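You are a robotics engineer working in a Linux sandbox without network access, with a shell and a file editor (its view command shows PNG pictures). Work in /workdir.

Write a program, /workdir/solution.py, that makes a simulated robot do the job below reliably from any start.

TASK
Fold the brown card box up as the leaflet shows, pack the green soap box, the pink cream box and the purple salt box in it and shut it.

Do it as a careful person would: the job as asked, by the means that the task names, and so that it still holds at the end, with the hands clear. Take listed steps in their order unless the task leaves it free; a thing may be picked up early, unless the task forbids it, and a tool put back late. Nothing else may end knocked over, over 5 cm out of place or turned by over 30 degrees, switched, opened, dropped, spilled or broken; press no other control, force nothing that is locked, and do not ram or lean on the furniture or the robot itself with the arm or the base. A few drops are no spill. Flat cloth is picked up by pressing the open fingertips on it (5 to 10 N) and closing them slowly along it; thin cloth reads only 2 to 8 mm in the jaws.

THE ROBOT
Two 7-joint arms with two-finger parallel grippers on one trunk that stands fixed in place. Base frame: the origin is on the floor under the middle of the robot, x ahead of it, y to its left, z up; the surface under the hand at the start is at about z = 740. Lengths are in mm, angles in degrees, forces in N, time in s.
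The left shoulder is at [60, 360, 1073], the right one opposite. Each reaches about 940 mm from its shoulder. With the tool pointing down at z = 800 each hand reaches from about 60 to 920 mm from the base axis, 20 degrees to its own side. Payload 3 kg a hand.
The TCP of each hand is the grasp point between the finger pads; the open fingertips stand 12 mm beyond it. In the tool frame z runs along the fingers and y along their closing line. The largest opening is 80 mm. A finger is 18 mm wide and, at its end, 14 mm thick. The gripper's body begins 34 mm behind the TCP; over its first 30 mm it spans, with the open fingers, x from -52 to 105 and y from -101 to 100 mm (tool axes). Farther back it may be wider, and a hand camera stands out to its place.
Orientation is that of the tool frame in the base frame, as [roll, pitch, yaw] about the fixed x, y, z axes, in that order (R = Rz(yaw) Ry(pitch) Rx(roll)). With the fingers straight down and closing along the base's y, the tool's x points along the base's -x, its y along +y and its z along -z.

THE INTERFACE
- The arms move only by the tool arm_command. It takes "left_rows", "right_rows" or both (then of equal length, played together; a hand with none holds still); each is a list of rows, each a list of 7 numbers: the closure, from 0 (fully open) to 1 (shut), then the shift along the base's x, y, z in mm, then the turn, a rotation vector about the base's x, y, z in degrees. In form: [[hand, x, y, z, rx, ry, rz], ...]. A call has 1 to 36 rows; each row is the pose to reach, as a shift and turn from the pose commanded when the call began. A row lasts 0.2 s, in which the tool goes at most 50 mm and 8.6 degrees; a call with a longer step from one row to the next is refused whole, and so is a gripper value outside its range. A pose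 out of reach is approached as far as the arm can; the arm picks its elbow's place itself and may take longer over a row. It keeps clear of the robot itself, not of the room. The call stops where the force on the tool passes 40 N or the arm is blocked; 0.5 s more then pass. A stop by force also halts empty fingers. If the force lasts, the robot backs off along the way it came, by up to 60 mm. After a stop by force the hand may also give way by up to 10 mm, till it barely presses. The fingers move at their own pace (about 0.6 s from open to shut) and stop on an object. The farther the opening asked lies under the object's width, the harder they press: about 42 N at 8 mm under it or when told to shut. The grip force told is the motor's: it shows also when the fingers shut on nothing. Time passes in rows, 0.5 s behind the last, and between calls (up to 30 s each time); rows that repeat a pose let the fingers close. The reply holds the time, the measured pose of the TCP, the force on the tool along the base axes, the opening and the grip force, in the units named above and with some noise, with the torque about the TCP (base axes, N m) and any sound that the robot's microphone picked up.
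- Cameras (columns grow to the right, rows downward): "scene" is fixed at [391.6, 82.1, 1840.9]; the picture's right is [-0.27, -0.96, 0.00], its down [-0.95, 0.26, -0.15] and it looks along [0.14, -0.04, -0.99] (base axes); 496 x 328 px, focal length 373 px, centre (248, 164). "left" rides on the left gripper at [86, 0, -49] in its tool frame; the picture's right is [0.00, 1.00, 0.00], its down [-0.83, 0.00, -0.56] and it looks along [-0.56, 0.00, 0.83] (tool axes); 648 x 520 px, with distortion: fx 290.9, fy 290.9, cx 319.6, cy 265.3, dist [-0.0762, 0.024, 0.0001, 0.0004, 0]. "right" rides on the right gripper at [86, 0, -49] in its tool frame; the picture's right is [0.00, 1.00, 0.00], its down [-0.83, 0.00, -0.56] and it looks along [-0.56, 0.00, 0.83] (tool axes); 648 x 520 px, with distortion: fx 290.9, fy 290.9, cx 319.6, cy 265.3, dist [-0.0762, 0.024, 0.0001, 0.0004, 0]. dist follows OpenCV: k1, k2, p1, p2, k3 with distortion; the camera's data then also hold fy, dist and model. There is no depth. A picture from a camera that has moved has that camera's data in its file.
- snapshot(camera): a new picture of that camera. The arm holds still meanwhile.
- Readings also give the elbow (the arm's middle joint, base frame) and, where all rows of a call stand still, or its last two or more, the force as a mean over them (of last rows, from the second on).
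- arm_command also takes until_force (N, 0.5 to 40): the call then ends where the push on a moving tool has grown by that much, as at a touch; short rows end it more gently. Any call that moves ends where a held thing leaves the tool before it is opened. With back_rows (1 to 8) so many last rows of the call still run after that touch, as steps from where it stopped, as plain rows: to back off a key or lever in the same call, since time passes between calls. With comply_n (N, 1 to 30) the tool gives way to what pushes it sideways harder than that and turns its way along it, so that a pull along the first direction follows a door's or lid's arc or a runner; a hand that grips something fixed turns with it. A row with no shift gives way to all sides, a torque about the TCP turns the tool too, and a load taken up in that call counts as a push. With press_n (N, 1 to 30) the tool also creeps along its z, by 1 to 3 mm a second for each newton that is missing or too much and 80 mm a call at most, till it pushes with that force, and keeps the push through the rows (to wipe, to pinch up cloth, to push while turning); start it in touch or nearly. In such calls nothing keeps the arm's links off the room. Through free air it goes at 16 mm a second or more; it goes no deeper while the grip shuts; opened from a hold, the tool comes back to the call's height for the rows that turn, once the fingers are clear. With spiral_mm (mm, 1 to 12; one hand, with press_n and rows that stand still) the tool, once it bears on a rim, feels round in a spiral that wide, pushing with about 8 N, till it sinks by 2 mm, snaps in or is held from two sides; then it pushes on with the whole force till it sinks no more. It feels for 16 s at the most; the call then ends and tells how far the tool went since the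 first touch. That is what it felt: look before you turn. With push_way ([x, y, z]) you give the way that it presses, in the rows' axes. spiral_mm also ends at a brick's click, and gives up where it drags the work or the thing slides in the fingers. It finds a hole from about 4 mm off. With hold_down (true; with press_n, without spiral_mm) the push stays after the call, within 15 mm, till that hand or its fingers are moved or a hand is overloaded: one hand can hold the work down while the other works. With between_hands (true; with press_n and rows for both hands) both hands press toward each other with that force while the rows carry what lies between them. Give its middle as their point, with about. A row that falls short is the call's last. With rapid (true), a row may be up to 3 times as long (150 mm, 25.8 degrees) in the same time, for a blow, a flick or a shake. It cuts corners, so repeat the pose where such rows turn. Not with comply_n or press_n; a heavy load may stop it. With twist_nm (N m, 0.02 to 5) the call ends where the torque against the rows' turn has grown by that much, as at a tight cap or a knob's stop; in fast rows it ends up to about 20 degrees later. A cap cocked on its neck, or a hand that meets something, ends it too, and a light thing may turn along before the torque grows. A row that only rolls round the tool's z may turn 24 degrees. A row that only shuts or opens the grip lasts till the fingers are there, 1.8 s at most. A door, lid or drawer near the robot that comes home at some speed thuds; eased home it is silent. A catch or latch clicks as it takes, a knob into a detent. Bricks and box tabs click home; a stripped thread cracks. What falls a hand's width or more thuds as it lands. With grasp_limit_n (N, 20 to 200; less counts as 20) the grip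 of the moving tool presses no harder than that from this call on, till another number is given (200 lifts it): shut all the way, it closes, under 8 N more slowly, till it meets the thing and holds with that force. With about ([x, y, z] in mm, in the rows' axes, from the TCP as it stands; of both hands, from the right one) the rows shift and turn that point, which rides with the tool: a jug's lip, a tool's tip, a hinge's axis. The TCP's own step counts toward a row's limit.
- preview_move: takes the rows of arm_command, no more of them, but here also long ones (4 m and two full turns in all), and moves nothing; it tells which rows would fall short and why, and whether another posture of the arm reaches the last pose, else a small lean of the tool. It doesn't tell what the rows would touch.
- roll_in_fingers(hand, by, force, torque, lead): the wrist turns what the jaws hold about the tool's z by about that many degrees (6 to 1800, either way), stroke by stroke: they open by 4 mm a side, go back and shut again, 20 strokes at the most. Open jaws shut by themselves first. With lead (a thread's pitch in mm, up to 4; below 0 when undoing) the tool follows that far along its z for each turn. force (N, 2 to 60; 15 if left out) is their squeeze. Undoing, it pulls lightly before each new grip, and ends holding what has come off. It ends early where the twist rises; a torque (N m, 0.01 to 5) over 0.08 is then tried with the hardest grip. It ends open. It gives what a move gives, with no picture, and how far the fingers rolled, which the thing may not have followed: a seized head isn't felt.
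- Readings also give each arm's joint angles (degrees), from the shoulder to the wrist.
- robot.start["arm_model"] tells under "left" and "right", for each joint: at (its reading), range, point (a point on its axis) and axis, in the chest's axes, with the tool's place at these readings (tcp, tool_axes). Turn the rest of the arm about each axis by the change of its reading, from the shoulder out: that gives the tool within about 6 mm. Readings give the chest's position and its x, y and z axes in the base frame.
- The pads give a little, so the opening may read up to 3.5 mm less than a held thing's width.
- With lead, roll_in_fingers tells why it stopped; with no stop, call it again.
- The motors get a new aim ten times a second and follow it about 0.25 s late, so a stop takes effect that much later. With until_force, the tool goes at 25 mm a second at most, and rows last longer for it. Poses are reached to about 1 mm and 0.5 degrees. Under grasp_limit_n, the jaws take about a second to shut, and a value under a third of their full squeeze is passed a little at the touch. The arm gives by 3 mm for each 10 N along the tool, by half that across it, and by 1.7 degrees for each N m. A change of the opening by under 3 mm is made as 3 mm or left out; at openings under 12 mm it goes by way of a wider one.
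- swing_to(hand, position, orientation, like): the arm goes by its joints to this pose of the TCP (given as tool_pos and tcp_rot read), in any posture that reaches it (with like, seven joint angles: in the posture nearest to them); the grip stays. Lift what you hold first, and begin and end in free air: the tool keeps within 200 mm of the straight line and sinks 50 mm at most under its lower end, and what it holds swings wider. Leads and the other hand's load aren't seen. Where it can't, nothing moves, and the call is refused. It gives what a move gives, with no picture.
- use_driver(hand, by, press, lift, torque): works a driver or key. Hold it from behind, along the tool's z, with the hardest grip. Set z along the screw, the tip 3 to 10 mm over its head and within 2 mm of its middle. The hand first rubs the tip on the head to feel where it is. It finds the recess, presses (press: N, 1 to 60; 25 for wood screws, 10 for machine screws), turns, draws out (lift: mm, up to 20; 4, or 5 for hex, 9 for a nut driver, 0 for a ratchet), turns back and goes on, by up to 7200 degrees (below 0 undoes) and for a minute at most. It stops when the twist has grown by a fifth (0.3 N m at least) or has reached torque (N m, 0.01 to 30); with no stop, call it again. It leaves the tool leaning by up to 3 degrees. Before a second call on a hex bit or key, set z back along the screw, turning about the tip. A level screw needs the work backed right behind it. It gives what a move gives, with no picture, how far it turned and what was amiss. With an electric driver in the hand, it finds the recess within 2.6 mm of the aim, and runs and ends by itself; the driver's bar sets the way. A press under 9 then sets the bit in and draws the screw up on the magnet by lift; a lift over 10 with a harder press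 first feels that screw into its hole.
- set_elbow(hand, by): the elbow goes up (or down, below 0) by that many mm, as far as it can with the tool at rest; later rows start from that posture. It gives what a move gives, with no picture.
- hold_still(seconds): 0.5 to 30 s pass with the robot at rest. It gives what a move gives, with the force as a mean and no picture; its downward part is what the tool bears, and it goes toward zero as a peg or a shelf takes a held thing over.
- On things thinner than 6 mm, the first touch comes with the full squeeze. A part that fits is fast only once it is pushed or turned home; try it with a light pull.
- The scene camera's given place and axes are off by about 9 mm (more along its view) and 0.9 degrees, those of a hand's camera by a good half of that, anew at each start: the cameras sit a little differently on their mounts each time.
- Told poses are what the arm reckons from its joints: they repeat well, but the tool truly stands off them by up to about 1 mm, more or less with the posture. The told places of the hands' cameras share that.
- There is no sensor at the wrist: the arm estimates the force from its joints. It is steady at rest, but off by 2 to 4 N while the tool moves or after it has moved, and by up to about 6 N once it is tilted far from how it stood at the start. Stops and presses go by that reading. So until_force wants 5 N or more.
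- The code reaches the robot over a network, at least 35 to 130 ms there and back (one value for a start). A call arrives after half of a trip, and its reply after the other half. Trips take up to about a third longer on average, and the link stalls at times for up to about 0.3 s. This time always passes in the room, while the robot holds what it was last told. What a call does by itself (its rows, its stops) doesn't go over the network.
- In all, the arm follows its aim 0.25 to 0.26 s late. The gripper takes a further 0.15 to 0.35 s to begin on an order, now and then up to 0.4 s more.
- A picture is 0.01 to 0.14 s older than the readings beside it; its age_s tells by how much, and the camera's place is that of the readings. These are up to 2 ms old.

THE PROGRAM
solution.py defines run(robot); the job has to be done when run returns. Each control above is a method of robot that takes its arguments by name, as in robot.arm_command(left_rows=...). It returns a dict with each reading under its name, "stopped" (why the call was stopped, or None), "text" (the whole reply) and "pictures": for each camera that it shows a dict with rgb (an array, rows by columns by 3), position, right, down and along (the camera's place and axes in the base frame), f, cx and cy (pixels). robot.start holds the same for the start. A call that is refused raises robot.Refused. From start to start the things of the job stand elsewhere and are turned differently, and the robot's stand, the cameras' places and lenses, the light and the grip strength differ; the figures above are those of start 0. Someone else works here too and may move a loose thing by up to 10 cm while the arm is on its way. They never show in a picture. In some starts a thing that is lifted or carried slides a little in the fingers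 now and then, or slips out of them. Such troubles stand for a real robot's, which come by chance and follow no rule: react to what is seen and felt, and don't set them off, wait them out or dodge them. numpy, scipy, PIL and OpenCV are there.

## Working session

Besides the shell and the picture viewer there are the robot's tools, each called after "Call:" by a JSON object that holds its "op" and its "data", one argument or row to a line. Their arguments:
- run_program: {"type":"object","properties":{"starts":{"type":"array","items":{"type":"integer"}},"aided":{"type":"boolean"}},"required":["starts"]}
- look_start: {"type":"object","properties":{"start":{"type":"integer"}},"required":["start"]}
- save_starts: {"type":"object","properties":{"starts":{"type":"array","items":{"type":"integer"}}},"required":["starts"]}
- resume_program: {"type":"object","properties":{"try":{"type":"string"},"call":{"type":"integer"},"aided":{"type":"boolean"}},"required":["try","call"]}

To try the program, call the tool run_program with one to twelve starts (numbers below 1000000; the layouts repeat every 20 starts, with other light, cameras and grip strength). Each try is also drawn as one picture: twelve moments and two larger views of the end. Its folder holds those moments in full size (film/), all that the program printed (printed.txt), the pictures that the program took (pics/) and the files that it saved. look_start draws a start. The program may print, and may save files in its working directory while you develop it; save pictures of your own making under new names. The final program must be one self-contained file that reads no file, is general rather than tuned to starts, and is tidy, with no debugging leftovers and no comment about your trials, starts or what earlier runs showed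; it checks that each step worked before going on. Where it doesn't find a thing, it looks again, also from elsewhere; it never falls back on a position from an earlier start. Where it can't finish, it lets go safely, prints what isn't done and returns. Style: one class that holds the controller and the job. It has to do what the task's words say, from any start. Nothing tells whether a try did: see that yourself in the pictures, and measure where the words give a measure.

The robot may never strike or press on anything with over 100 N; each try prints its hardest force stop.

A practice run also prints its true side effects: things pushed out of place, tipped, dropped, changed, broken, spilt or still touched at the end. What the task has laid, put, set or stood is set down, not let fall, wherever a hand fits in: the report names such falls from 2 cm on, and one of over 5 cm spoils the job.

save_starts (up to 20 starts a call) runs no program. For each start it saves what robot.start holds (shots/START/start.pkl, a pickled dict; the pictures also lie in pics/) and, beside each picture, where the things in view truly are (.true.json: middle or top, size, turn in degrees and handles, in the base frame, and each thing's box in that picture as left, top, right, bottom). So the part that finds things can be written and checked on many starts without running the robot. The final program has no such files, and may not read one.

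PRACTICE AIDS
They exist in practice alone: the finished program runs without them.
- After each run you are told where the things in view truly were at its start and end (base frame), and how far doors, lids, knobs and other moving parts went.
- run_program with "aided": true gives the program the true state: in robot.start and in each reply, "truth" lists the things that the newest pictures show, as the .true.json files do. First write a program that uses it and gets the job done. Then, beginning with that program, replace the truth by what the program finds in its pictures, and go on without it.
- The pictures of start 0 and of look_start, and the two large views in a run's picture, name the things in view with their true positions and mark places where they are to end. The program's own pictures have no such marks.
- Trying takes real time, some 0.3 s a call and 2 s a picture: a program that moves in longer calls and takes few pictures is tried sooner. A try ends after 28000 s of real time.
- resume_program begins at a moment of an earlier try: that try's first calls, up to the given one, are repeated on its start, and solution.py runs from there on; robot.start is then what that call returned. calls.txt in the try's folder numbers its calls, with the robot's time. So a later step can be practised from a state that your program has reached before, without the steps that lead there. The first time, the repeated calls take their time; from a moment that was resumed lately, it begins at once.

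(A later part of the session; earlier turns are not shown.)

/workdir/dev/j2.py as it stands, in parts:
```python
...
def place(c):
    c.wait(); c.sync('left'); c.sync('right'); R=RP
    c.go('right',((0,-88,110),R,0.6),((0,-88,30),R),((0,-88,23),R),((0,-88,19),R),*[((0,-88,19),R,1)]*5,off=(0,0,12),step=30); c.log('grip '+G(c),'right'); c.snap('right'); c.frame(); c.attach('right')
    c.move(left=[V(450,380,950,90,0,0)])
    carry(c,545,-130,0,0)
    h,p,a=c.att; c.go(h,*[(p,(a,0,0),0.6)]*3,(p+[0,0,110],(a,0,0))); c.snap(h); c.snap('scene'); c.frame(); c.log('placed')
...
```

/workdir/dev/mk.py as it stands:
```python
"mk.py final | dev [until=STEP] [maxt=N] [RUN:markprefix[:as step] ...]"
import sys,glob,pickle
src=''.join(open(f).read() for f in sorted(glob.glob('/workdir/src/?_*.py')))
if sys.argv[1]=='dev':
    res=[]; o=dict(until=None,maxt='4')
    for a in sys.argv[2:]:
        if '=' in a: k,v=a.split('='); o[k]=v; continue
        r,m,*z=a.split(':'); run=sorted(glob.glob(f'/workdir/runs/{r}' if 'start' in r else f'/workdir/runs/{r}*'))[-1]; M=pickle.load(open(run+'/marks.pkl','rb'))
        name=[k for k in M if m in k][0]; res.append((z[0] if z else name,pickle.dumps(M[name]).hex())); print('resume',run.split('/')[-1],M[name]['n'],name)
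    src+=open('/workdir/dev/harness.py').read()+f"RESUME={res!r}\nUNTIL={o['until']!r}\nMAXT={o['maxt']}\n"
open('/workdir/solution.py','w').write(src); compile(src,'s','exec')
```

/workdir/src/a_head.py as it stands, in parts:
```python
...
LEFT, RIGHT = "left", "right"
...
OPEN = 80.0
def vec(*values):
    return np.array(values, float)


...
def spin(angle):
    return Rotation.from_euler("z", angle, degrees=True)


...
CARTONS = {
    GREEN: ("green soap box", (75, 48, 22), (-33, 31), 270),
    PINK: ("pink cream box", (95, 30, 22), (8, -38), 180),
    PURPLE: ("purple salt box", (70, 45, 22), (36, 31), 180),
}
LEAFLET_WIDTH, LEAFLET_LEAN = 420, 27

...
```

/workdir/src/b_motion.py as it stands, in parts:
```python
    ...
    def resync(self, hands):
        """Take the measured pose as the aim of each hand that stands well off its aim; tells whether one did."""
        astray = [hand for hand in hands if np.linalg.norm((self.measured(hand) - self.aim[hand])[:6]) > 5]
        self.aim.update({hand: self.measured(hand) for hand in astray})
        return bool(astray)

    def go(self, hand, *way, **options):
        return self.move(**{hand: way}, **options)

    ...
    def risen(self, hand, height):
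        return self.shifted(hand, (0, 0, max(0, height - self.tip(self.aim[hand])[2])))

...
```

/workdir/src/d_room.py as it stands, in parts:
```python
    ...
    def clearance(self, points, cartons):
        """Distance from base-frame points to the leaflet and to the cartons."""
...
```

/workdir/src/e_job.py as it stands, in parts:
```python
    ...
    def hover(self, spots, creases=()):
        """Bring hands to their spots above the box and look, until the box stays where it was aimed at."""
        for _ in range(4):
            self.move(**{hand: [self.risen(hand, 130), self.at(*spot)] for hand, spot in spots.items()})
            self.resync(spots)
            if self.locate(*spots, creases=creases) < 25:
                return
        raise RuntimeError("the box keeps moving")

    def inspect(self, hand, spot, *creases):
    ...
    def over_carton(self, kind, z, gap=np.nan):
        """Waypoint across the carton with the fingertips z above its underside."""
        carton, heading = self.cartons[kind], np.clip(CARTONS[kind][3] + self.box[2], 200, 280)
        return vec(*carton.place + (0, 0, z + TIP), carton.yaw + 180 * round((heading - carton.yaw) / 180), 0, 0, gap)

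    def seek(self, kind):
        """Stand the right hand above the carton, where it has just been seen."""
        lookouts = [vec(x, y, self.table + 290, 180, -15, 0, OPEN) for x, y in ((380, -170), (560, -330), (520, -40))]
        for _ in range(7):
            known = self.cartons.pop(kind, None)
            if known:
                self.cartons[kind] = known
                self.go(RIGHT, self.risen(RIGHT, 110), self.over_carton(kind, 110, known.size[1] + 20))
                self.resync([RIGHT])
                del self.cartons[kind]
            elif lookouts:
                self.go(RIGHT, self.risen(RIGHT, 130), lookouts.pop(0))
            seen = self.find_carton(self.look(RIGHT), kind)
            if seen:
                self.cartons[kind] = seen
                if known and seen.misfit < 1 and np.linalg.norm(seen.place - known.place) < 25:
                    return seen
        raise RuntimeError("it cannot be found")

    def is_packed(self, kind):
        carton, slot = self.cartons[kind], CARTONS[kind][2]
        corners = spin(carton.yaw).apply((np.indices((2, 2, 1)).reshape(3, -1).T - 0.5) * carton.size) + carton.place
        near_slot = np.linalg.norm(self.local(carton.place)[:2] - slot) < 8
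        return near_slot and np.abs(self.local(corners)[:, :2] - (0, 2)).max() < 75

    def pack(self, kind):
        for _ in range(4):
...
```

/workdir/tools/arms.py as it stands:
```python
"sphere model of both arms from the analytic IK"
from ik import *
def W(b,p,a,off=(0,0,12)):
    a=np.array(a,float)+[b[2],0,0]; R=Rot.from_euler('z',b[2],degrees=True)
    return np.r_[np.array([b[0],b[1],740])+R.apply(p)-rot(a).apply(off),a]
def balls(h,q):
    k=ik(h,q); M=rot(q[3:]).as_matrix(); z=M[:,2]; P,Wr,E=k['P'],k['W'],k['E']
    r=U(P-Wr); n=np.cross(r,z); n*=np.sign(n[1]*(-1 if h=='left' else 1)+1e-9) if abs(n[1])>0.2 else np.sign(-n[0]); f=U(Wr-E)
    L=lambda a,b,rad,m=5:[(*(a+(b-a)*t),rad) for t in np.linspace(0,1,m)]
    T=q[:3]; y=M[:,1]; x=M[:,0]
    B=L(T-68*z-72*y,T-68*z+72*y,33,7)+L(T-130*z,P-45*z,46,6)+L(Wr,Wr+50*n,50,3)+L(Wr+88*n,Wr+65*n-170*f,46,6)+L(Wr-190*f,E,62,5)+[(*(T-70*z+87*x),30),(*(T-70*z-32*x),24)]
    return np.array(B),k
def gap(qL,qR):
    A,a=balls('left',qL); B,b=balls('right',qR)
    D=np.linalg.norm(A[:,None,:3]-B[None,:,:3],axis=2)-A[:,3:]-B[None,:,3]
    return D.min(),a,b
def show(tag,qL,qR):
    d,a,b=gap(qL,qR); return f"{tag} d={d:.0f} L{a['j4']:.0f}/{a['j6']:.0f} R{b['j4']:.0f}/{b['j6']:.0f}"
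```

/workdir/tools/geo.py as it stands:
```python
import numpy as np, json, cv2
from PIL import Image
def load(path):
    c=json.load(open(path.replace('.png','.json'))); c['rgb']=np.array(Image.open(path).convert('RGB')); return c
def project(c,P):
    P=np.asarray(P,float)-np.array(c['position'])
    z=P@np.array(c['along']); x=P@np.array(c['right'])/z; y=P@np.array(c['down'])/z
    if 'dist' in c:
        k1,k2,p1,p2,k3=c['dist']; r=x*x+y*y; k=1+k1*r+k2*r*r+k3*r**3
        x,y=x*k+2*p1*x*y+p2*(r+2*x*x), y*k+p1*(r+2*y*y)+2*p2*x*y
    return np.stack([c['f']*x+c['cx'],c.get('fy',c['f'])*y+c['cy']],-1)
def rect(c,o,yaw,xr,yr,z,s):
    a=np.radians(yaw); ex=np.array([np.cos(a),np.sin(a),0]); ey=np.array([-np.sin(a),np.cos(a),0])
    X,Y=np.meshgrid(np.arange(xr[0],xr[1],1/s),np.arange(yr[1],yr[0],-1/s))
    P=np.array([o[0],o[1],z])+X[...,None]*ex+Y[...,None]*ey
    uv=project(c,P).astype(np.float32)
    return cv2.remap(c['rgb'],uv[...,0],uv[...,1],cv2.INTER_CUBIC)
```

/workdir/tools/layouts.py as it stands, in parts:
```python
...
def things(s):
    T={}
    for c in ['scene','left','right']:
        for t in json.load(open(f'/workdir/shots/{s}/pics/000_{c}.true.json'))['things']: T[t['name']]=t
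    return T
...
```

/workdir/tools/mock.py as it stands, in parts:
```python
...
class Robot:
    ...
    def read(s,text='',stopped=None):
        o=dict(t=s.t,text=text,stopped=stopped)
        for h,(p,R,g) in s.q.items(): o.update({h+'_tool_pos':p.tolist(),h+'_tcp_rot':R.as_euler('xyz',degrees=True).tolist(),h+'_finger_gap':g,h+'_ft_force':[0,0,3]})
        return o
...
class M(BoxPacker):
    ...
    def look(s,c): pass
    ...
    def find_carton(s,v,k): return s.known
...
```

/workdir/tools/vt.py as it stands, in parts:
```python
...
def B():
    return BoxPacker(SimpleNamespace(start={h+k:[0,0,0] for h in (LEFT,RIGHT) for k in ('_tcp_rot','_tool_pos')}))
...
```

```bash
cd /workdir/tools; cat > t5.py <<'EOF'
from vt import *
from layouts import things
for n in range(20):
    T=things(n); b=B(); C={k:SimpleNamespace(place=vec(*T[v[0]]['centre'][:2],740),yaw=T[v[0]]['yaw'],size=vec(*v[1])) for k,v in CARTONS.items() if v[0] in T}
    o=f'{n:2d}'
    ks=list(C)
    for i,k in enumerate(ks):
        c=C[k]; rest=[C[j] for j in ks[i+1:]]
        P=vec(*[(x,s*(c.size[1]/2+10+t),15) for x in(-9,0,9) for s in(-1,1) for t in(0,7,14)])
        o+=f" | {c.place[0]:.0f},{c.place[1]:.0f} y{c.yaw:.0f} clr {b.clearance(spin(c.yaw).apply(P)+c.place,rest).min():.0f}"
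    print(o, T['brown card box']['centre'][:2],T['brown card box']['yaw'])
EOF
python t5.py; cat mock.py | head -60
```

```text
 0 | 445,-235 y-121 clr 84 | 558,-128 y-115 clr 42 | 445,-75 y100 clr inf [687.0, 136.0] 35.0
 1 | 593,-253 y-24 clr 60 | 478,-146 y80 clr 167 | 718,-181 y-3 clr inf [621.0, 94.0] 5.0
 2 | 447,-246 y-50 clr 49 | 549,-190 y133 clr 78 | 701,-127 y-135 clr inf [515.0, 122.0] 6.0
 3 | 451,-79 y140 clr 205 | 504,-362 y-73 clr 82 | 690,-346 y-32 clr inf [651.0, 56.0] 19.0
 4 | 382,-138 y-79 clr 146 | 592,-130 y94 clr 91 | 754,-129 y71 clr inf [514.0, 197.0] -2.0
 5 | 531,-321 y-174 clr 32 | 676,-299 y20 clr 130 | 436,-312 y-125 clr inf [593.0, -9.0] -20.0
 6 | 432,-163 y-105 clr 83 | 581,-196 y94 clr 108 | 582,-52 y177 clr inf [516.0, 198.0] 16.0
 7 | 518,-100 y36 clr 81 | 660,-251 y20 clr 88 | 695,-88 y54 clr inf [609.0, 165.0] -9.0
 8 | 564,-214 y-152 clr 32 | 545,-302 y-11 clr 159 | 765,-258 y-108 clr inf [519.0, 142.0] 1.0
 9 | 428,-193 y119 clr 65 | 571,-166 y-52 clr 48 | 581,-32 y-119 clr inf [466.0, 206.0] -44.0
10 | 417,-193 y-126 clr 152 | 735,-133 y154 clr 74 | 644,-254 y169 clr inf [575.0, 57.0] -34.0
11 | 409,-63 y-112 clr 42 | 529,-86 y118 clr 49 | 649,-87 y112 clr inf [508.0, 233.0] 6.0
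12 | 637,-131 y108 clr 80 | 499,-242 y34 clr 32 | 432,-142 y-98 clr inf [501.0, 162.0] -10.0
13 | 599,-218 y44 clr 29 | 712,-271 y-9 clr 120 | 811,-100 y46 clr inf [590.0, 206.0] -12.0
14 | 698,-212 y-20 clr 42 | 575,-285 y168 clr 64 | 501,-199 y55 clr inf [500.0, 87.0] -3.0
15 | 480,-239 y173 clr 75 | 620,-201 y9 clr 57 | 636,-338 y-67 clr inf [584.0, 67.0] 1.0
16 | 629,-128 y-118 clr 75 | 580,-277 y16 clr inf [443.0, 124.0] 14.0
17 | 494,-261 y26 clr 59 | 412,-391 y-136 clr 197 | 605,-242 y-135 clr inf [439.0, 46.0] 21.0
18 | 531,-220 y-66 clr 43 | 386,-238 y144 clr 72 | 345,-100 y-6 clr inf [457.0, 196.0] -26.0
19 | 511,-344 y150 clr 33 | 416,-308 y109 clr 114 | 530,-171 y-20 clr inf [452.0, 136.0] -2.0
"dry run of the whole job with perfect arms and no pictures"
from vt import *
import arms
class Robot:
    class Refused(Exception): pass
    def __init__(s):
        s.q={LEFT:[vec(590,272,1007),attitude((180,0,0)),80.],RIGHT:[vec(490,-185,1048),attitude((180,0,0)),80.]}; s.t=0; s.n=0; s.start=s.read(); s.worst={}
    def read(s,text='',stopped=None):
        o=dict(t=s.t,text=text,stopped=stopped)
        for h,(p,R,g) in s.q.items(): o.update({h+'_tool_pos':p.tolist(),h+'_tcp_rot':R.as_euler('xyz',degrees=True).tolist(),h+'_finger_gap':g,h+'_ft_force':[0,0,3]})
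        return o
    def hold_still(s,seconds): s.t+=seconds; return s.read()
    def arm_command(s,left_rows=None,right_rows=None,**k):
        json.dumps([left_rows,right_rows,k],allow_nan=False); s.n+=1; q0={h:list(v) for h,v in s.q.items()}; rows={h:r for h,r in ((LEFT,left_rows),(RIGHT,right_rows)) if r}
        n={len(r) for r in rows.values()}; assert len(n)==1 and 1<=max(n)<=36; s.t+=0.6
        for i in range(max(n)):
            s.t+=0.2
            for h,r in rows.items():
                p=q0[h][0]+r[i][1:4]; R=Rotation.from_rotvec(r[i][4:],degrees=True)*q0[h][1]
                assert np.linalg.norm(p-s.q[h][0])<=50 and (R*s.q[h][1].inv()).magnitude()<=np.radians(8.6) and 0<=r[i][0]<=1
                s.q[h]=[p,R,max(80*(1-r[i][0]),s.P.width())]
            if CHECK and i%2==0 or i==max(n)-1:
                Q=[np.r_[p,(e:=R.as_euler('xyz',degrees=True))[2],e[1],e[0]-180] for p,R,g in s.q.values()]
                if CHECK:
                    d,a,b=arms.gap(*Q); w=s.worst.setdefault(s.step,[999,999,0,999]); w[0]=min(w[0],d); w[1]=min(w[1],a['d'],b['d']); w[2]=max(w[2],a['d'],b['d'])
                    if s.P.leaflet is not None: w[3]=min(w[3],*[s.P.clearance(p+R.apply(HAND+(0,0,12)),[]).min() for p,R,g in s.q.values()])
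            if 'until_force' in k and s.q[h][0][2]<(757 if 'lid' in s.step or 'side' in s.step and k['until_force']==7 else 753): return s.read('as much as was asked','stopped')
        return s.read('heard: click, click' if 'lock' in s.step else '')
class M(BoxPacker):
    def survey(s):
        s.__dict__.update({k:v for k,v in pickle.loads(pickle.dumps(s.st)).items() if k not in('aim','reading')})
        s.move([vec(480,s.box[1]+200,940,180,0,0,80)],[vec(480,s.box[1]-170,940,180,0,0,80)])
    def width(s):
        for k,c in CARTONS.items():
            if c[0] in s.robot.step: return c[1][1]
        return 9.2
    def locate(s,*c,creases=()): return 0
    def look(s,c): pass
    def seek(s,k): s.known=s.cartons[k]; s.known.misfit=0; return super().seek(k)
    def find_carton(s,v,k): return s.known
    def attempt(s,name,step): s.robot.step=name; return super().attempt(name,step)
CHECK=len(sys.argv)>1
S=pickle.load(open('/workdir/view/states.pkl','rb'))
for name,st in S.items():
    if CHECK and name.split('start')[1] not in sys.argv[1:]: continue
    r=Robot(); p=M(r); r.P=p; p.st=st; p.run(); print(name,round(r.t),r.n)
    if CHECK: print(' | '.join(f"{k.replace('the ','')[:18]} "+'/'.join(f'{x:.0f}' for x in w) for k,w in r.worst.items() if w[0]<10 or w[1]<240 or w[2]>700 or w[3]<20))
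    else: break
```

```bash
cd /workdir; python - <<'EOF'
p='src/e_job.py'; s=open(p).read()
old=s[s.index("    def seek(self, kind):"):s.index("    def is_packed")]
new='''    def seek(self, kind):
        """Stand the right hand above the carton, where it has just been seen; a poor sight is tried from aside."""
        lookouts = [vec(x, y, self.table + 290, 180, -15, 0, OPEN) for x, y in LOOKOUTS]
        aside = 0
        for _ in range(10):
            known = self.cartons.get(kind)
            if known:
                spot = self.over_carton(kind, 110, known.size[1] + 20)
                spot[:3] += spin(spot[3]).apply((0, aside, 0))
                self.go(RIGHT, self.risen(RIGHT, 110), spot)
                del self.cartons[kind]
            elif lookouts:
                self.go(RIGHT, self.risen(RIGHT, 130), lookouts.pop(0))
            else:
                break
            self.resync([RIGHT])
            seen = self.find_carton(self.look(RIGHT), kind)
            if seen:
                self.cartons[kind] = seen
                moved = np.linalg.norm(seen.place - known.place) if known else np.inf
                if moved < 25 and seen.misfit < 1.5 or aside and moved < 5:
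                    return seen
                aside = 0 if moved >= 25 else -35 if aside > 0 else 35
        raise RuntimeError("it cannot be found")

'''
s=s.replace(old,new)
s=s.replace('''        for _ in range(4):
            carton = self.seek(kind)
            if self.is_packed(kind):
                return
            depth = carton.size[2] - 9
            self.go(RIGHT, self.over_carton(kind, depth + 25, carton.size[1] + 20), step=30)
''','''        for margin in (20, 12, 8, 8):
            carton = self.seek(kind)
            if self.is_packed(kind):
                return
            depth, gap = carton.size[2] - 9, carton.size[1] + margin
            self.go(RIGHT, self.over_carton(kind, 90, gap), self.over_carton(kind, depth + 25), step=30)
''')
open(p,'w').write(s)
p='src/a_head.py'; s=open(p).read()
s=s.replace("LEAFLET_WIDTH, LEAFLET_LEAN","LOOKOUTS = (380, -170), (560, -330), (520, -40)\nLEAFLET_WIDTH, LEAFLET_LEAN")
open(p,'w').write(s)
EOF
sed -n 92,112p runs/048_start19/log.txt | cut -c1-200; cd tools; python mock.py; cd ..; python dev/mk.py dev maxt=4
```

```text
73 [116] lift_front:771 L 0.8,85.0,3.9 F-4,-0,22 g80.1 R 0.5,-236.9,120.1 F1,-1,-1 g0.0 
74 [117] peel:693 L 0.9,85.0,4.0 F-4,0,21 g80.1 R 0.2,-231.5,19.8 F1,-0,0 g0.0 
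75 [118] peel:696 L 0.9,85.0,4.0 F-5,1,22 g80.1 R -0.1,-231.7,6.1 F0,-0,2 g0.0 
76 [119] peel:697 R 0.2,-231.5,1.0 F0,0,1 g0.0 TOUCH
77 [120] peel:705 L 0.9,85.1,4.0 F-3,4,21 g80.1 R 0.7,-231.0,1.2 F-0,0,2 g0.0 
78 [125] peel:710 L 1.0,85.4,4.0 F-2,5,20 g80.1 R -0.0,-159.0,102.3 F3,-1,1 g0.0 top=3 inner=-2 front=3 
79 [126] lift_front:773 L 0.8,84.9,4.0 F-3,6,21 g80.1 R -0.5,-198.2,114.8 F-0,2,-0 g0.0 
80 [126] inspect:611 L 0.9,85.0,4.0 F-2,6,20 g80.1 R 0.4,-214.7,139.1 F1,-1,-1 g0.0 
81 [126] locate:445 snap right
   LOCATE moved 0.5 452.6,119.8,-5.5 err 0.3,1.0,-0.3 front 5/3 0.2s
   TROUBLE the crease stands at only 5 degrees
82 [128] lift_off:591 L 0.7,84.6,4.0 F-2,5,20 g80.1 R -0.6,-214.8,164.3 F1,1,-1 g0.0 
83 [128] lift_off:592 L 0.7,84.6,4.0 F-2,5,21 g80.1 R -0.6,-214.7,164.4 F1,1,-1 g0.0 
84 [130] lift_off:590 L 0.7,84.6,4.0 F-2,5,21 g80.1 
85 [131] lift_off:591 L -1.9,83.1,20.6 F-0,-0,1 g80.1 
86 [132] lift_off:592 L -1.7,83.4,129.5 F0,0,-0 g80.1 
87 [135] hover:602 L -0.0,84.9,129.0 F-0,0,-0 g80.1 R -29.6,-164.6,149.2 F2,-1,1 g80.1 
88 [135] locate:445 snap left
89 [135] locate:445 snap right
   LOCATE moved 0.8 452.2,119.2,-5.6 err 0.1,1.0,-0.2 sN 89/88 sF 87/87 front 4/3 0.4s
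90 [137] bear_down:622 L 0.5,84.9,8.5 F0,1,1 g80.1 
The box is folded, packed and shut.
045_start0 401 189
```

Call:
{"op": "run_program", "data": {
  "starts": [21,22,23,24,25,26,27,30,31,33,37,39],
  "aided": true
}}

```text
start 21: the program ran to its end; ended at 501 s after 287 calls; force stops 0; side effects: none; picture: runs/049_start21/film.png
truly, at the start (base frame, mm): brown card box middle [621.0, 94.0, 741.0], turned 5.0 degrees; green soap box middle [593.0, -253.0, 751.0], turned -24.0 degrees; brown card box inside top [621.0, 95.0, 743.0], turned 5.0 degrees; pink cream box middle [478.0, -146.0, 751.0], turned 80.0 degrees; purple salt box middle [718.0, -182.0, 751.0], turned -3.0 degrees; brown card box back wall middle [610.0, 214.0, 741.0], turned to -0.0 degrees (shut 90.0, open 0.0); brown card box right back ear middle [726.0, 221.0, 741.0], turned to 0.0 degrees (shut 90.0, open 0.0); brown card box right side middle [737.0, 104.0, 741.0], turned to -0.0 degrees (shut 90.0, open 0.0); brown card box lid middle [600.0, 329.0, 741.0], turned to 0.0 degrees (shut 90.0, open 0.0); brown card box left back ear middle [496.0, 200.0, 741.0], turned to 0.0 degrees (shut 90.0, open 0.0); brown card box right lid wing middle [704.0, 342.0, 741.0], turned to 0.0 degrees (shut 90.0, open 0.0); brown card box left side middle [506.0, 83.0, 741.0], turned to -0.0 degrees (shut 90.0, open 0.0); brown card box left lid wing middle [495.0, 323.0, 741.0], turned to 0.0 degrees (shut 90.0, open 0.0); brown card box front wall middle [632.0, -27.0, 741.0], turned to -0.0 degrees (shut 90.0, open 0.0); brown card box right front ear middle [747.0, -13.0, 741.0], turned to -0.0 degrees (shut 90.0, open 0.0); brown card box wall top middle [635.0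, -59.0, 741.0], turned to -0.0 degrees (shut 90.0, open 0.0)
truly, at the end (base frame, mm): brown card box middle [541.0, -147.0, 741.0], turned -5.0 degrees; brown card box wall top middle [534.0, -235.0, 800.0], turned to 85.6 degrees (shut 90.0, open 0.0); brown card box front wall middle [534.0, -239.0, 771.0], turned to 89.5 degrees (shut 90.0, open 0.0); brown card box inner wall middle [535.0, -232.0, 771.0], turned to 93.6 degrees (shut 90.0, open 0.0); brown card box left side middle [455.0, -140.0, 771.0], turned to 89.6 degrees (shut 90.0, open 0.0); brown card box lid middle [542.0, -140.0, 797.0], turned to 93.9 degrees (shut 90.0, open 0.0); brown card box right side middle [628.0, -154.0, 771.0], turned to 89.6 degrees (shut 90.0, open 0.0)
truly, parts that move: brown card box back wall turns from 90 (shut) to 0 (open) degrees: -0 at the start, -0.3 to 88.4 on the way, 87.9 at the end; brown card box right back ear turns from 90 (shut) to 0 (open) degrees: 0 at the start, -35.1 to 159.8 on the way, 89.7 at the end; brown card box right side turns from 90 (shut) to 0 (open) degrees: -0 at the start, -0 to 148.8 on the way, 89.6 at the end; brown card box lid turns from 90 (shut) to 0 (open) degrees: 0 at the start, -2.5 to 93.9 on the way, 93.9 at the end; brown card box left back ear turns from 90 (shut) to 0 (open) degrees: 0 at the start, -37.8 to 155 on the way, 89.7 at the end; brown card box right lid wing turns from 90 (shut) to 0 (open) degrees: 0 at the start, 0 to 164.4 on the way, 94.8 at the end; brown card box left side turns from 90 (shut) to 0 (open) degrees: -0 at the start, -0 to 149.4 on the way, 89.6 at the end; brown card box left lid wing turns from 90 (shut) to 0 (open) degrees: 0 at the start, 0 to 161.2 on the way, 92.9 at the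 end
Trouble trying to raise the first side: the crease stands at only 7 degrees.
pink cream box: a move was cut short (stopped in row 4 (right hand): the held thing left the tool; the commanded pose is now the measured one)
The box is folded, packed and shut.

start 22: the program ran to its end; ended at 470 s after 255 calls; force stops 0; side effects: none; picture: runs/049_start22/film.png
truly, at the start (base frame, mm): brown card box middle [515.0, 122.0, 741.0], turned 6.0 degrees; green soap box middle [447.0, -246.0, 751.0], turned -50.0 degrees; brown card box inside top [515.0, 124.0, 743.0], turned 6.0 degrees; pink cream box middle [549.0, -190.0, 751.0], turned 133.0 degrees; purple salt box middle [701.0, -127.0, 751.0], turned -135.0 degrees; brown card box right back ear middle [617.0, 252.0, 741.0], turned to 0.0 degrees (shut 90.0, open 0.0); brown card box right side middle [630.0, 135.0, 741.0], turned to -0.0 degrees (shut 90.0, open 0.0); leaflet middle [912.0, 251.0, 873.0], turned -105.0 degrees; brown card box back wall middle [502.0, 243.0, 741.0], turned to -0.0 degrees (shut 90.0, open 0.0); brown card box right lid wing middle [593.0, 372.0, 741.0], turned to 0.0 degrees (shut 90.0, open 0.0); brown card box inner wall middle [535.0, -61.0, 741.0], turned to -0.0 degrees (shut 90.0, open 0.0); brown card box right front ear middle [643.0, 18.0, 741.0], turned to -0.0 degrees (shut 90.0, open 0.0); brown card box lid middle [489.0, 357.0, 741.0], turned to 0.0 degrees (shut 90.0, open 0.0); brown card box wall top middle [532.0, -30.0, 741.0], turned to -0.0 degrees (shut 90.0, open 0.0); brown card box front wall middle [528.0, 2.0, 741.0], turned to -0.0 degrees (shut 90.0, open 0.0); brown card box left back ear middle [387.0, 227.0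, 741.0], turned to 0.0 degrees (shut 90.0, open 0.0)
truly, at the end (base frame, mm): brown card box wall top middle [524.0, -218.0, 800.0], turned to 86.9 degrees (shut 90.0, open 0.0); brown card box front wall middle [524.0, -221.0, 771.0], turned to 89.5 degrees (shut 90.0, open 0.0); brown card box inner wall middle [524.0, -214.0, 771.0], turned to 92.4 degrees (shut 90.0, open 0.0); brown card box left side middle [444.0, -124.0, 771.0], turned to 90.0 degrees (shut 90.0, open 0.0); brown card box lid middle [531.0, -123.0, 798.0], turned to 93.2 degrees (shut 90.0, open 0.0); brown card box right side middle [617.0, -136.0, 771.0], turned to 89.5 degrees (shut 90.0, open 0.0)
truly, parts that move: brown card box right back ear turns from 90 (shut) to 0 (open) degrees: 0 at the start, -37.6 to 159.8 on the way, 89.5 at the end; brown card box right side turns from 90 (shut) to 0 (open) degrees: -0 at the start, -0 to 149.4 on the way, 89.5 at the end; brown card box back wall turns from 90 (shut) to 0 (open) degrees: -0 at the start, -0.2 to 90.3 on the way, 87.9 at the end; brown card box right lid wing turns from 90 (shut) to 0 (open) degrees: 0 at the start, 0 to 166.3 on the way, 96.2 at the end; brown card box inner wall turns from 90 (shut) to 0 (open) degrees: -0 at the start, -1.3 to 106.3 on the way, 92.4 at the end; brown card box right front ear turns from 90 (shut) to 0 (open) degrees: -0 at the start, -37.7 to 150.3 on the way, 89.6 at the end; brown card box lid turns from 90 (shut) to 0 (open) degrees: 0 at the start, -2.5 to 93.2 on the way, 93.2 at the end; brown card box wall top turns from 90 (shut) to 0 (open) degrees: -0 at the start, -0 to 93.1 on the way, 86.9 at the end
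The box is folded, packed and shut.

start 23: the program ran to its end; ended at 469 s after 255 calls; force stops 0; side effects: none; picture: runs/049_start23/film.png
truly, at the start (base frame, mm): brown card box middle [651.0, 56.0, 741.0], turned 19.0 degrees; green soap box middle [451.0, -79.0, 751.0], turned 140.0 degrees; brown card box inside top [651.0, 58.0, 743.0], turned 19.0 degrees; pink cream box middle [504.0, -362.0, 751.0], turned -73.0 degrees; purple salt box middle [690.0, -346.0, 751.0], turned -32.0 degrees; brown card box back wall middle [612.0, 171.0, 741.0], turned to -0.0 degrees (shut 90.0, open 0.0); brown card box left back ear middle [504.0, 130.0, 741.0], turned to 0.0 degrees (shut 90.0, open 0.0); brown card box lid middle [575.0, 280.0, 741.0], turned to 0.0 degrees (shut 90.0, open 0.0); brown card box left lid wing middle [475.0, 250.0, 741.0], turned to 0.0 degrees (shut 90.0, open 0.0); brown card box left side middle [542.0, 19.0, 741.0], turned to 0.0 degrees (shut 90.0, open 0.0); brown card box right back ear middle [723.0, 205.0, 741.0], turned to 0.0 degrees (shut 90.0, open 0.0); brown card box right lid wing middle [673.0, 317.0, 741.0], turned to 0.0 degrees (shut 90.0, open 0.0); brown card box right side middle [761.0, 94.0, 741.0], turned to -0.0 degrees (shut 90.0, open 0.0); brown card box left front ear middle [580.0, -92.0, 741.0], turned to -0.0 degrees (shut 90.0, open 0.0); brown card box lid flap middle [539.0, 385.0, 741.0], turned to 0.0 degrees (shut 90.0, open 0.0); brown card box front wall middle [690.0, -58.0, 741.0], turned to -0.0 degrees (shut 90.0, open 0.0)
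truly, at the end (base frame, mm): brown card box wall top middle [548.0, -231.0, 800.0], turned to 86.6 degrees (shut 90.0, open 0.0); brown card box front wall middle [548.0, -235.0, 771.0], turned to 89.5 degrees (shut 90.0, open 0.0); brown card box inner wall middle [548.0, -228.0, 771.0], turned to 92.7 degrees (shut 90.0, open 0.0); brown card box left side middle [463.0, -141.0, 771.0], turned to 89.6 degrees (shut 90.0, open 0.0); brown card box lid middle [550.0, -136.0, 797.0], turned to 93.9 degrees (shut 90.0, open 0.0)
truly, parts that move: brown card box back wall turns from 90 (shut) to 0 (open) degrees: -0 at the start, -0.7 to 89 on the way, 88 at the end; brown card box left back ear turns from 90 (shut) to 0 (open) degrees: 0 at the start, -33.5 to 156.4 on the way, 89.7 at the end; brown card box lid turns from 90 (shut) to 0 (open) degrees: 0 at the start, -2.6 to 93.9 on the way, 93.9 at the end; brown card box left lid wing turns from 90 (shut) to 0 (open) degrees: 0 at the start, 0 to 165.6 on the way, 95.7 at the end; brown card box left side turns from 90 (shut) to 0 (open) degrees: 0 at the start, 0 to 148.4 on the way, 89.6 at the end; brown card box right back ear turns from 90 (shut) to 0 (open) degrees: 0 at the start, -38.7 to 160.7 on the way, 89.5 at the end; brown card box right lid wing turns from 90 (shut) to 0 (open) degrees: 0 at the start, 0 to 165 on the way, 95.5 at the end; brown card box right side turns from 90 (shut) to 0 (open) degrees: -0 at the start, -0 to 149.7 on the way, 89.6 at the end
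The box is folded, packed and shut.

start 24: the program ran to its end; ended at 119 s after 81 calls; force stops 0; side effects: none; picture: runs/049_start24/film.png
truly, at the start (base frame, mm): brown card box middle [514.0, 197.0, 741.0], turned -2.0 degrees; green soap box middle [382.0, -138.0, 751.0], turned -79.0 degrees; brown card box inside top [515.0, 198.0, 743.0], turned -2.0 degrees; pink cream box middle [592.0, -130.0, 751.0], turned 94.0 degrees; purple salt box middle [754.0, -129.0, 751.0], turned 71.0 degrees; brown card box back wall middle [520.0, 317.0, 741.0], turned to -0.0 degrees (shut 90.0, open 0.0); brown card box right back ear middle [635.0, 309.0, 741.0], turned to 0.0 degrees (shut 90.0, open 0.0); brown card box right side middle [630.0, 192.0, 741.0], turned to -0.0 degrees (shut 90.0, open 0.0); brown card box left back ear middle [404.0, 319.0, 741.0], turned to 0.0 degrees (shut 90.0, open 0.0); brown card box left side middle [399.0, 202.0, 741.0], turned to 0.0 degrees (shut 90.0, open 0.0); brown card box lid middle [524.0, 433.0, 741.0], turned to 0.0 degrees (shut 90.0, open 0.0); brown card box right lid wing middle [629.0, 432.0, 741.0], turned to 0.0 degrees (shut 90.0, open 0.0); brown card box front wall middle [509.0, 76.0, 741.0], turned to -0.0 degrees (shut 90.0, open 0.0); brown card box left lid wing middle [420.0, 441.0, 741.0], turned to 0.0 degrees (shut 90.0, open 0.0); brown card box right front ear middle [625.0, 74.0, 741.0], turned to -0.0 degrees (shut 90.0, open 0.0); brown card box wall top middle [508.0, 44.0, 741.0], turned to -0.0 degrees (shut 90.0, open 0.0)
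truly, at the end (base frame, mm): brown card box middle [520.0, 196.0, 741.0], turned 0.0 degrees; green soap box middle [382.0, -138.0, 751.0], turned -79.0 degrees; brown card box inside top [520.0, 198.0, 743.0], turned 0.0 degrees; pink cream box middle [592.0, -130.0, 751.0], turned 94.0 degrees; purple salt box middle [754.0, -129.0, 751.0], turned 71.0 degrees; brown card box left lid wing middle [417.0, 437.0, 742.0], turned to 0.0 degrees (shut 90.0, open 0.0); brown card box lid flap middle [522.0, 543.0, 741.0], turned to -0.0 degrees (shut 90.0, open 0.0); brown card box lid middle [522.0, 432.0, 742.0], turned to -0.0 degrees (shut 90.0, open 0.0); brown card box left back ear middle [405.0, 315.0, 742.0], turned to 0.1 degrees (shut 90.0, open 0.0); brown card box back wall middle [521.0, 317.0, 742.0], turned to 0.0 degrees (shut 90.0, open 0.0); brown card box right lid wing middle [627.0, 435.0, 742.0], turned to 0.1 degrees (shut 90.0, open 0.0); brown card box right back ear middle [636.0, 313.0, 742.0], turned to 0.2 degrees (shut 90.0, open 0.0); brown card box left side middle [404.0, 197.0, 742.0], turned to 0.0 degrees (shut 90.0, open 0.0)
truly, parts that move: brown card box back wall turns from 90 (shut) to 0 (open) degrees: -0 at the start, -0 to -0 on the way, 0 at the end; brown card box right back ear turns from 90 (shut) to 0 (open) degrees: 0 at the start, 0 to 0.2 on the way, 0.2 at the end; brown card box right side turns from 90 (shut) to 0 (open) degrees: -0 at the start, -0 to -0 on the way, 0 at the end; brown card box left back ear turns from 90 (shut) to 0 (open) degrees: 0 at the start, 0 to 0.1 on the way, 0.1 at the end; brown card box left side turns from 90 (shut) to 0 (open) degrees: 0 at the start, 0 to 0.1 on the way,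 0 at the end; brown card box lid turns from 90 (shut) to 0 (open) degrees: 0 at the start, 0 to 0 on the way, -0 at the end; brown card box right lid wing turns from 90 (shut) to 0 (open) degrees: 0 at the start, 0 to 0.1 on the way, 0.1 at the end; brown card box front wall turns from 90 (shut) to 0 (open) degrees: -0 at the start, -0 to -0 on the way, 0 at the end
Trouble trying to raise the first side: the crease stands at only -1 degrees.
Trouble trying to raise the first side: the crease stands at only 0 degrees.
Trouble trying to raise the first side: the crease stands at only -0 degrees.
Not done: raise the first side, bring the blank within reach, raise the second side, fold the far front ear, fold the near front ear, lift the front wall, roll the inner wall in, lock the tabs, fold the near back ear, fold the far back ear, fold the back wall, pack the green soap box, pack the pink cream box, pack the purple salt box, lay the lid out, fold the near wing, fold the far wing, fold the flap, shut the lid.

start 25: the program ran to its end; ended at 465 s after 261 calls; force stops 0; side effects: none; picture: runs/049_start25/film.png
truly, at the start (base frame, mm): brown card box middle [593.0, -9.0, 741.0], turned -20.0 degrees; green soap box middle [531.0, -321.0, 751.0], turned -174.0 degrees; brown card box inside top [594.0, -7.0, 743.0], turned -20.0 degrees; pink cream box middle [676.0, -299.0, 751.0], turned 20.0 degrees; purple salt box middle [436.0, -312.0, 751.0], turned -125.0 degrees; brown card box left side middle [485.0, 32.0, 741.0], turned to 0.0 degrees (shut 90.0, open 0.0); brown card box left back ear middle [526.0, 142.0, 741.0], turned to 0.0 degrees (shut 90.0, open 0.0); brown card box left front ear middle [444.0, -79.0,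 741.0], turned to -0.0 degrees (shut 90.0, open 0.0); brown card box back wall middle [635.0, 105.0, 741.0], turned to -0.0 degrees (shut 90.0, open 0.0); brown card box front wall middle [551.0, -122.0, 741.0], turned to -0.0 degrees (shut 90.0, open 0.0); brown card box wall top middle [540.0, -152.0, 741.0], turned to -0.0 degrees (shut 90.0, open 0.0); brown card box inner wall middle [529.0, -182.0, 741.0], turned to -0.0 degrees (shut 90.0, open 0.0); brown card box left lid wing middle [578.0, 253.0, 741.0], turned to 0.0 degrees (shut 90.0, open 0.0); brown card box right side middle [702.0, -49.0, 741.0], turned to -0.0 degrees (shut 90.0, open 0.0); brown card box lid middle [675.0, 213.0, 741.0], turned to 0.0 degrees (shut 90.0, open 0.0); brown card box right back ear middle [742.0, 61.0, 741.0], turned to 0.0 degrees (shut 90.0, open 0.0)
truly, at the end (base frame, mm): brown card box wall top middle [535.0, -237.0, 800.0], turned to 87.0 degrees (shut 90.0, open 0.0); brown card box front wall middle [534.0, -241.0, 771.0], turned to 89.5 degrees (shut 90.0, open 0.0); brown card box inner wall middle [535.0, -233.0, 771.0], turned to 92.3 degrees (shut 90.0, open 0.0); brown card box left side middle [453.0, -144.0, 771.0], turned to 89.9 degrees (shut 90.0, open 0.0); brown card box lid middle [540.0, -142.0, 797.0], turned to 93.9 degrees (shut 90.0, open 0.0); brown card box right side middle [626.0, -154.0, 771.0], turned to 89.6 degrees (shut 90.0, open 0.0)
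truly, parts that move: brown card box left side turns from 90 (shut) to 0 (open) degrees: 0 at the start, 0 to 155.4 on the way, 89.9 at the end; brown card box left back ear turns from 90 (shut) to 0 (open) degrees: 0 at the start, -59.9 to 159.4 on the way, 89.5 at the end; brown card box left front ear turns from 90 (shut) to 0 (open) degrees: -0 at the start, -59.9 to 150.8 on the way, 89.6 at the end; brown card box back wall turns from 90 (shut) to 0 (open) degrees: -0 at the start, -0.2 to 89.8 on the way, 87.9 at the end; brown card box front wall turns from 90 (shut) to 0 (open) degrees: -0 at the start, -0 to 90.6 on the way, 89.5 at the end; brown card box wall top turns from 90 (shut) to 0 (open) degrees: -0 at the start, -0 to 96.4 on the way, 87 at the end; brown card box inner wall turns from 90 (shut) to 0 (open) degrees: -0 at the start, -0.9 to 109.9 on the way, 92.3 at the end; brown card box left lid wing turns from 90 (shut) to 0 (open) degrees: 0 at the start, 0 to 160.4 on the way, 92.8 at the end
The box is folded, packed and shut.

start 26: the program ran to its end; ended at 514 s after 279 calls; force stops 0; side effects: none; picture: runs/049_start26/film.png
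truly, at the start (base frame, mm): brown card box middle [516.0, 198.0, 741.0], turned 16.0 degrees; green soap box middle [432.0, -163.0, 751.0], turned -105.0 degrees; brown card box inside top [516.0, 199.0, 743.0], turned 16.0 degrees; pink cream box middle [581.0, -196.0, 751.0], turned 94.0 degrees; purple salt box middle [582.0, -52.0, 751.0], turned 177.0 degrees; brown card box inner wall middle [568.0, 20.0, 741.0], turned to -0.0 degrees (shut 90.0, open 0.0); brown card box wall top middle [559.0, 50.0, 741.0], turned to -0.0 degrees (shut 90.0, open 0.0); brown card box right side middle [627.0, 230.0, 741.0], turned to -0.0 degrees (shut 90.0, open 0.0); brown card box right back ear middle [594.0, 343.0, 741.0], turned to 0.0 degrees (shut 90.0, open 0.0); brown card box back wall middle [482.0, 314.0, 741.0], turned to -0.0 degrees (shut 90.0, open 0.0); brown card box front wall middle [550.0, 82.0, 741.0], turned to -0.0 degrees (shut 90.0, open 0.0); brown card box right front ear middle [660.0, 117.0, 741.0], turned to -0.0 degrees (shut 90.0, open 0.0); brown card box left front ear middle [438.0, 52.0, 741.0], turned to -0.0 degrees (shut 90.0, open 0.0); brown card box right lid wing middle [550.0, 457.0, 741.0], turned to 0.0 degrees (shut 90.0, open 0.0); brown card box left side middle [405.0, 165.0, 741.0], turned to 0.0 degrees (shut 90.0, open 0.0); brown card box left back ear middle [372.0, 278.0, 741.0], turned to 0.0 degrees (shut 90.0, open 0.0)
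truly, at the end (base frame, mm): brown card box wall top middle [541.0, -235.0, 800.0], turned to 84.8 degrees (shut 90.0, open 0.0); brown card box front wall middle [541.0, -239.0, 771.0], turned to 89.5 degrees (shut 90.0, open 0.0); brown card box inner wall middle [541.0, -231.0, 771.0], turned to 94.5 degrees (shut 90.0, open 0.0); brown card box left side middle [460.0, -142.0, 771.0], turned to 89.6 degrees (shut 90.0, open 0.0); brown card box left lid wing middle [465.0, -138.0, 774.0], turned to 91.7 degrees (shut 90.0, open 0.0); brown card box lid middle [546.0, -140.0, 797.0], turned to 93.9 degrees (shut 90.0, open 0.0); brown card box right side middle [633.0, -152.0, 771.0], turned to 89.6 degrees (shut 90.0, open 0.0)
truly, parts that move: brown card box inner wall turns from 90 (shut) to 0 (open) degrees: -0 at the start, -1.1 to 109.6 on the way, 94.5 at the end; brown card box wall top turns from 90 (shut) to 0 (open) degrees: -0 at the start, -0 to 92.8 on the way, 84.8 at the end; brown card box right side turns from 90 (shut) to 0 (open) degrees: -0 at the start, -0 to 149.1 on the way, 89.6 at the end; brown card box right back ear turns from 90 (shut) to 0 (open) degrees: 0 at the start, -36.3 to 157.1 on the way, 89.6 at the end; brown card box back wall turns from 90 (shut) to 0 (open) degrees: -0 at the start, -0.2 to 88.2 on the way, 87.9 at the end; brown card box front wall turns from 90 (shut) to 0 (open) degrees: -0 at the start, -0 to 90.7 on the way, 89.5 at the end; brown card box right front ear turns from 90 (shut) to 0 (open) degrees: -0 at the start, -36.3 to 151.6 on the way, 89.6 at the end; brown card box left front ear turns from 90 (shut) to 0 (open) degrees: -0 at the start, -59.5 to 150.9 on the way, 89.6 at the end
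Trouble trying to fold the far wing: the crease stands at only -1 degrees.
The box is folded, packed and shut.

start 27: the program ran to its end; ended at 73 s after 61 calls; force stops 0; side effects: none; picture: runs/049_start27/film.png
truly, at the start (base frame, mm): brown card box middle [609.0, 166.0, 741.0], turned -9.0 degrees; green soap box middle [518.0, -100.0, 751.0], turned 36.0 degrees; brown card box inside top [610.0, 167.0, 743.0], turned -9.0 degrees; pink cream box middle [660.0, -251.0, 751.0], turned 20.0 degrees; purple salt box middle [695.0, -88.0, 751.0], turned 54.0 degrees; brown card box left back ear middle [514.0, 300.0, 741.0], turned to 0.0 degrees (shut 90.0, open 0.0); brown card box left side middle [495.0, 184.0, 741.0], turned to 0.0 degrees (shut 90.0, open 0.0); brown card box back wall middle [629.0, 285.0, 741.0], turned to -0.0 degrees (shut 90.0, open 0.0); brown card box left lid wing middle [545.0, 419.0, 741.0], turned to 0.0 degrees (shut 90.0, open 0.0); brown card box left front ear middle [476.0, 68.0, 741.0], turned to -0.0 degrees (shut 90.0, open 0.0); brown card box lid middle [647.0, 399.0, 741.0], turned to 0.0 degrees (shut 90.0, open 0.0); brown card box inner wall middle [579.0, -17.0, 741.0], turned to -0.0 degrees (shut 90.0, open 0.0); brown card box front wall middle [590.0, 47.0, 741.0], turned to -0.0 degrees (shut 90.0, open 0.0); brown card box right back ear middle [742.0, 263.0, 741.0], turned to 0.0 degrees (shut 90.0, open 0.0); brown card box right side middle [723.0, 147.0, 741.0], turned to -0.0 degrees (shut 90.0, open 0.0); brown card box wall top middle [585.0, 15.0, 741.0], turned to -0.0 degrees (shut 90.0, open 0.0)
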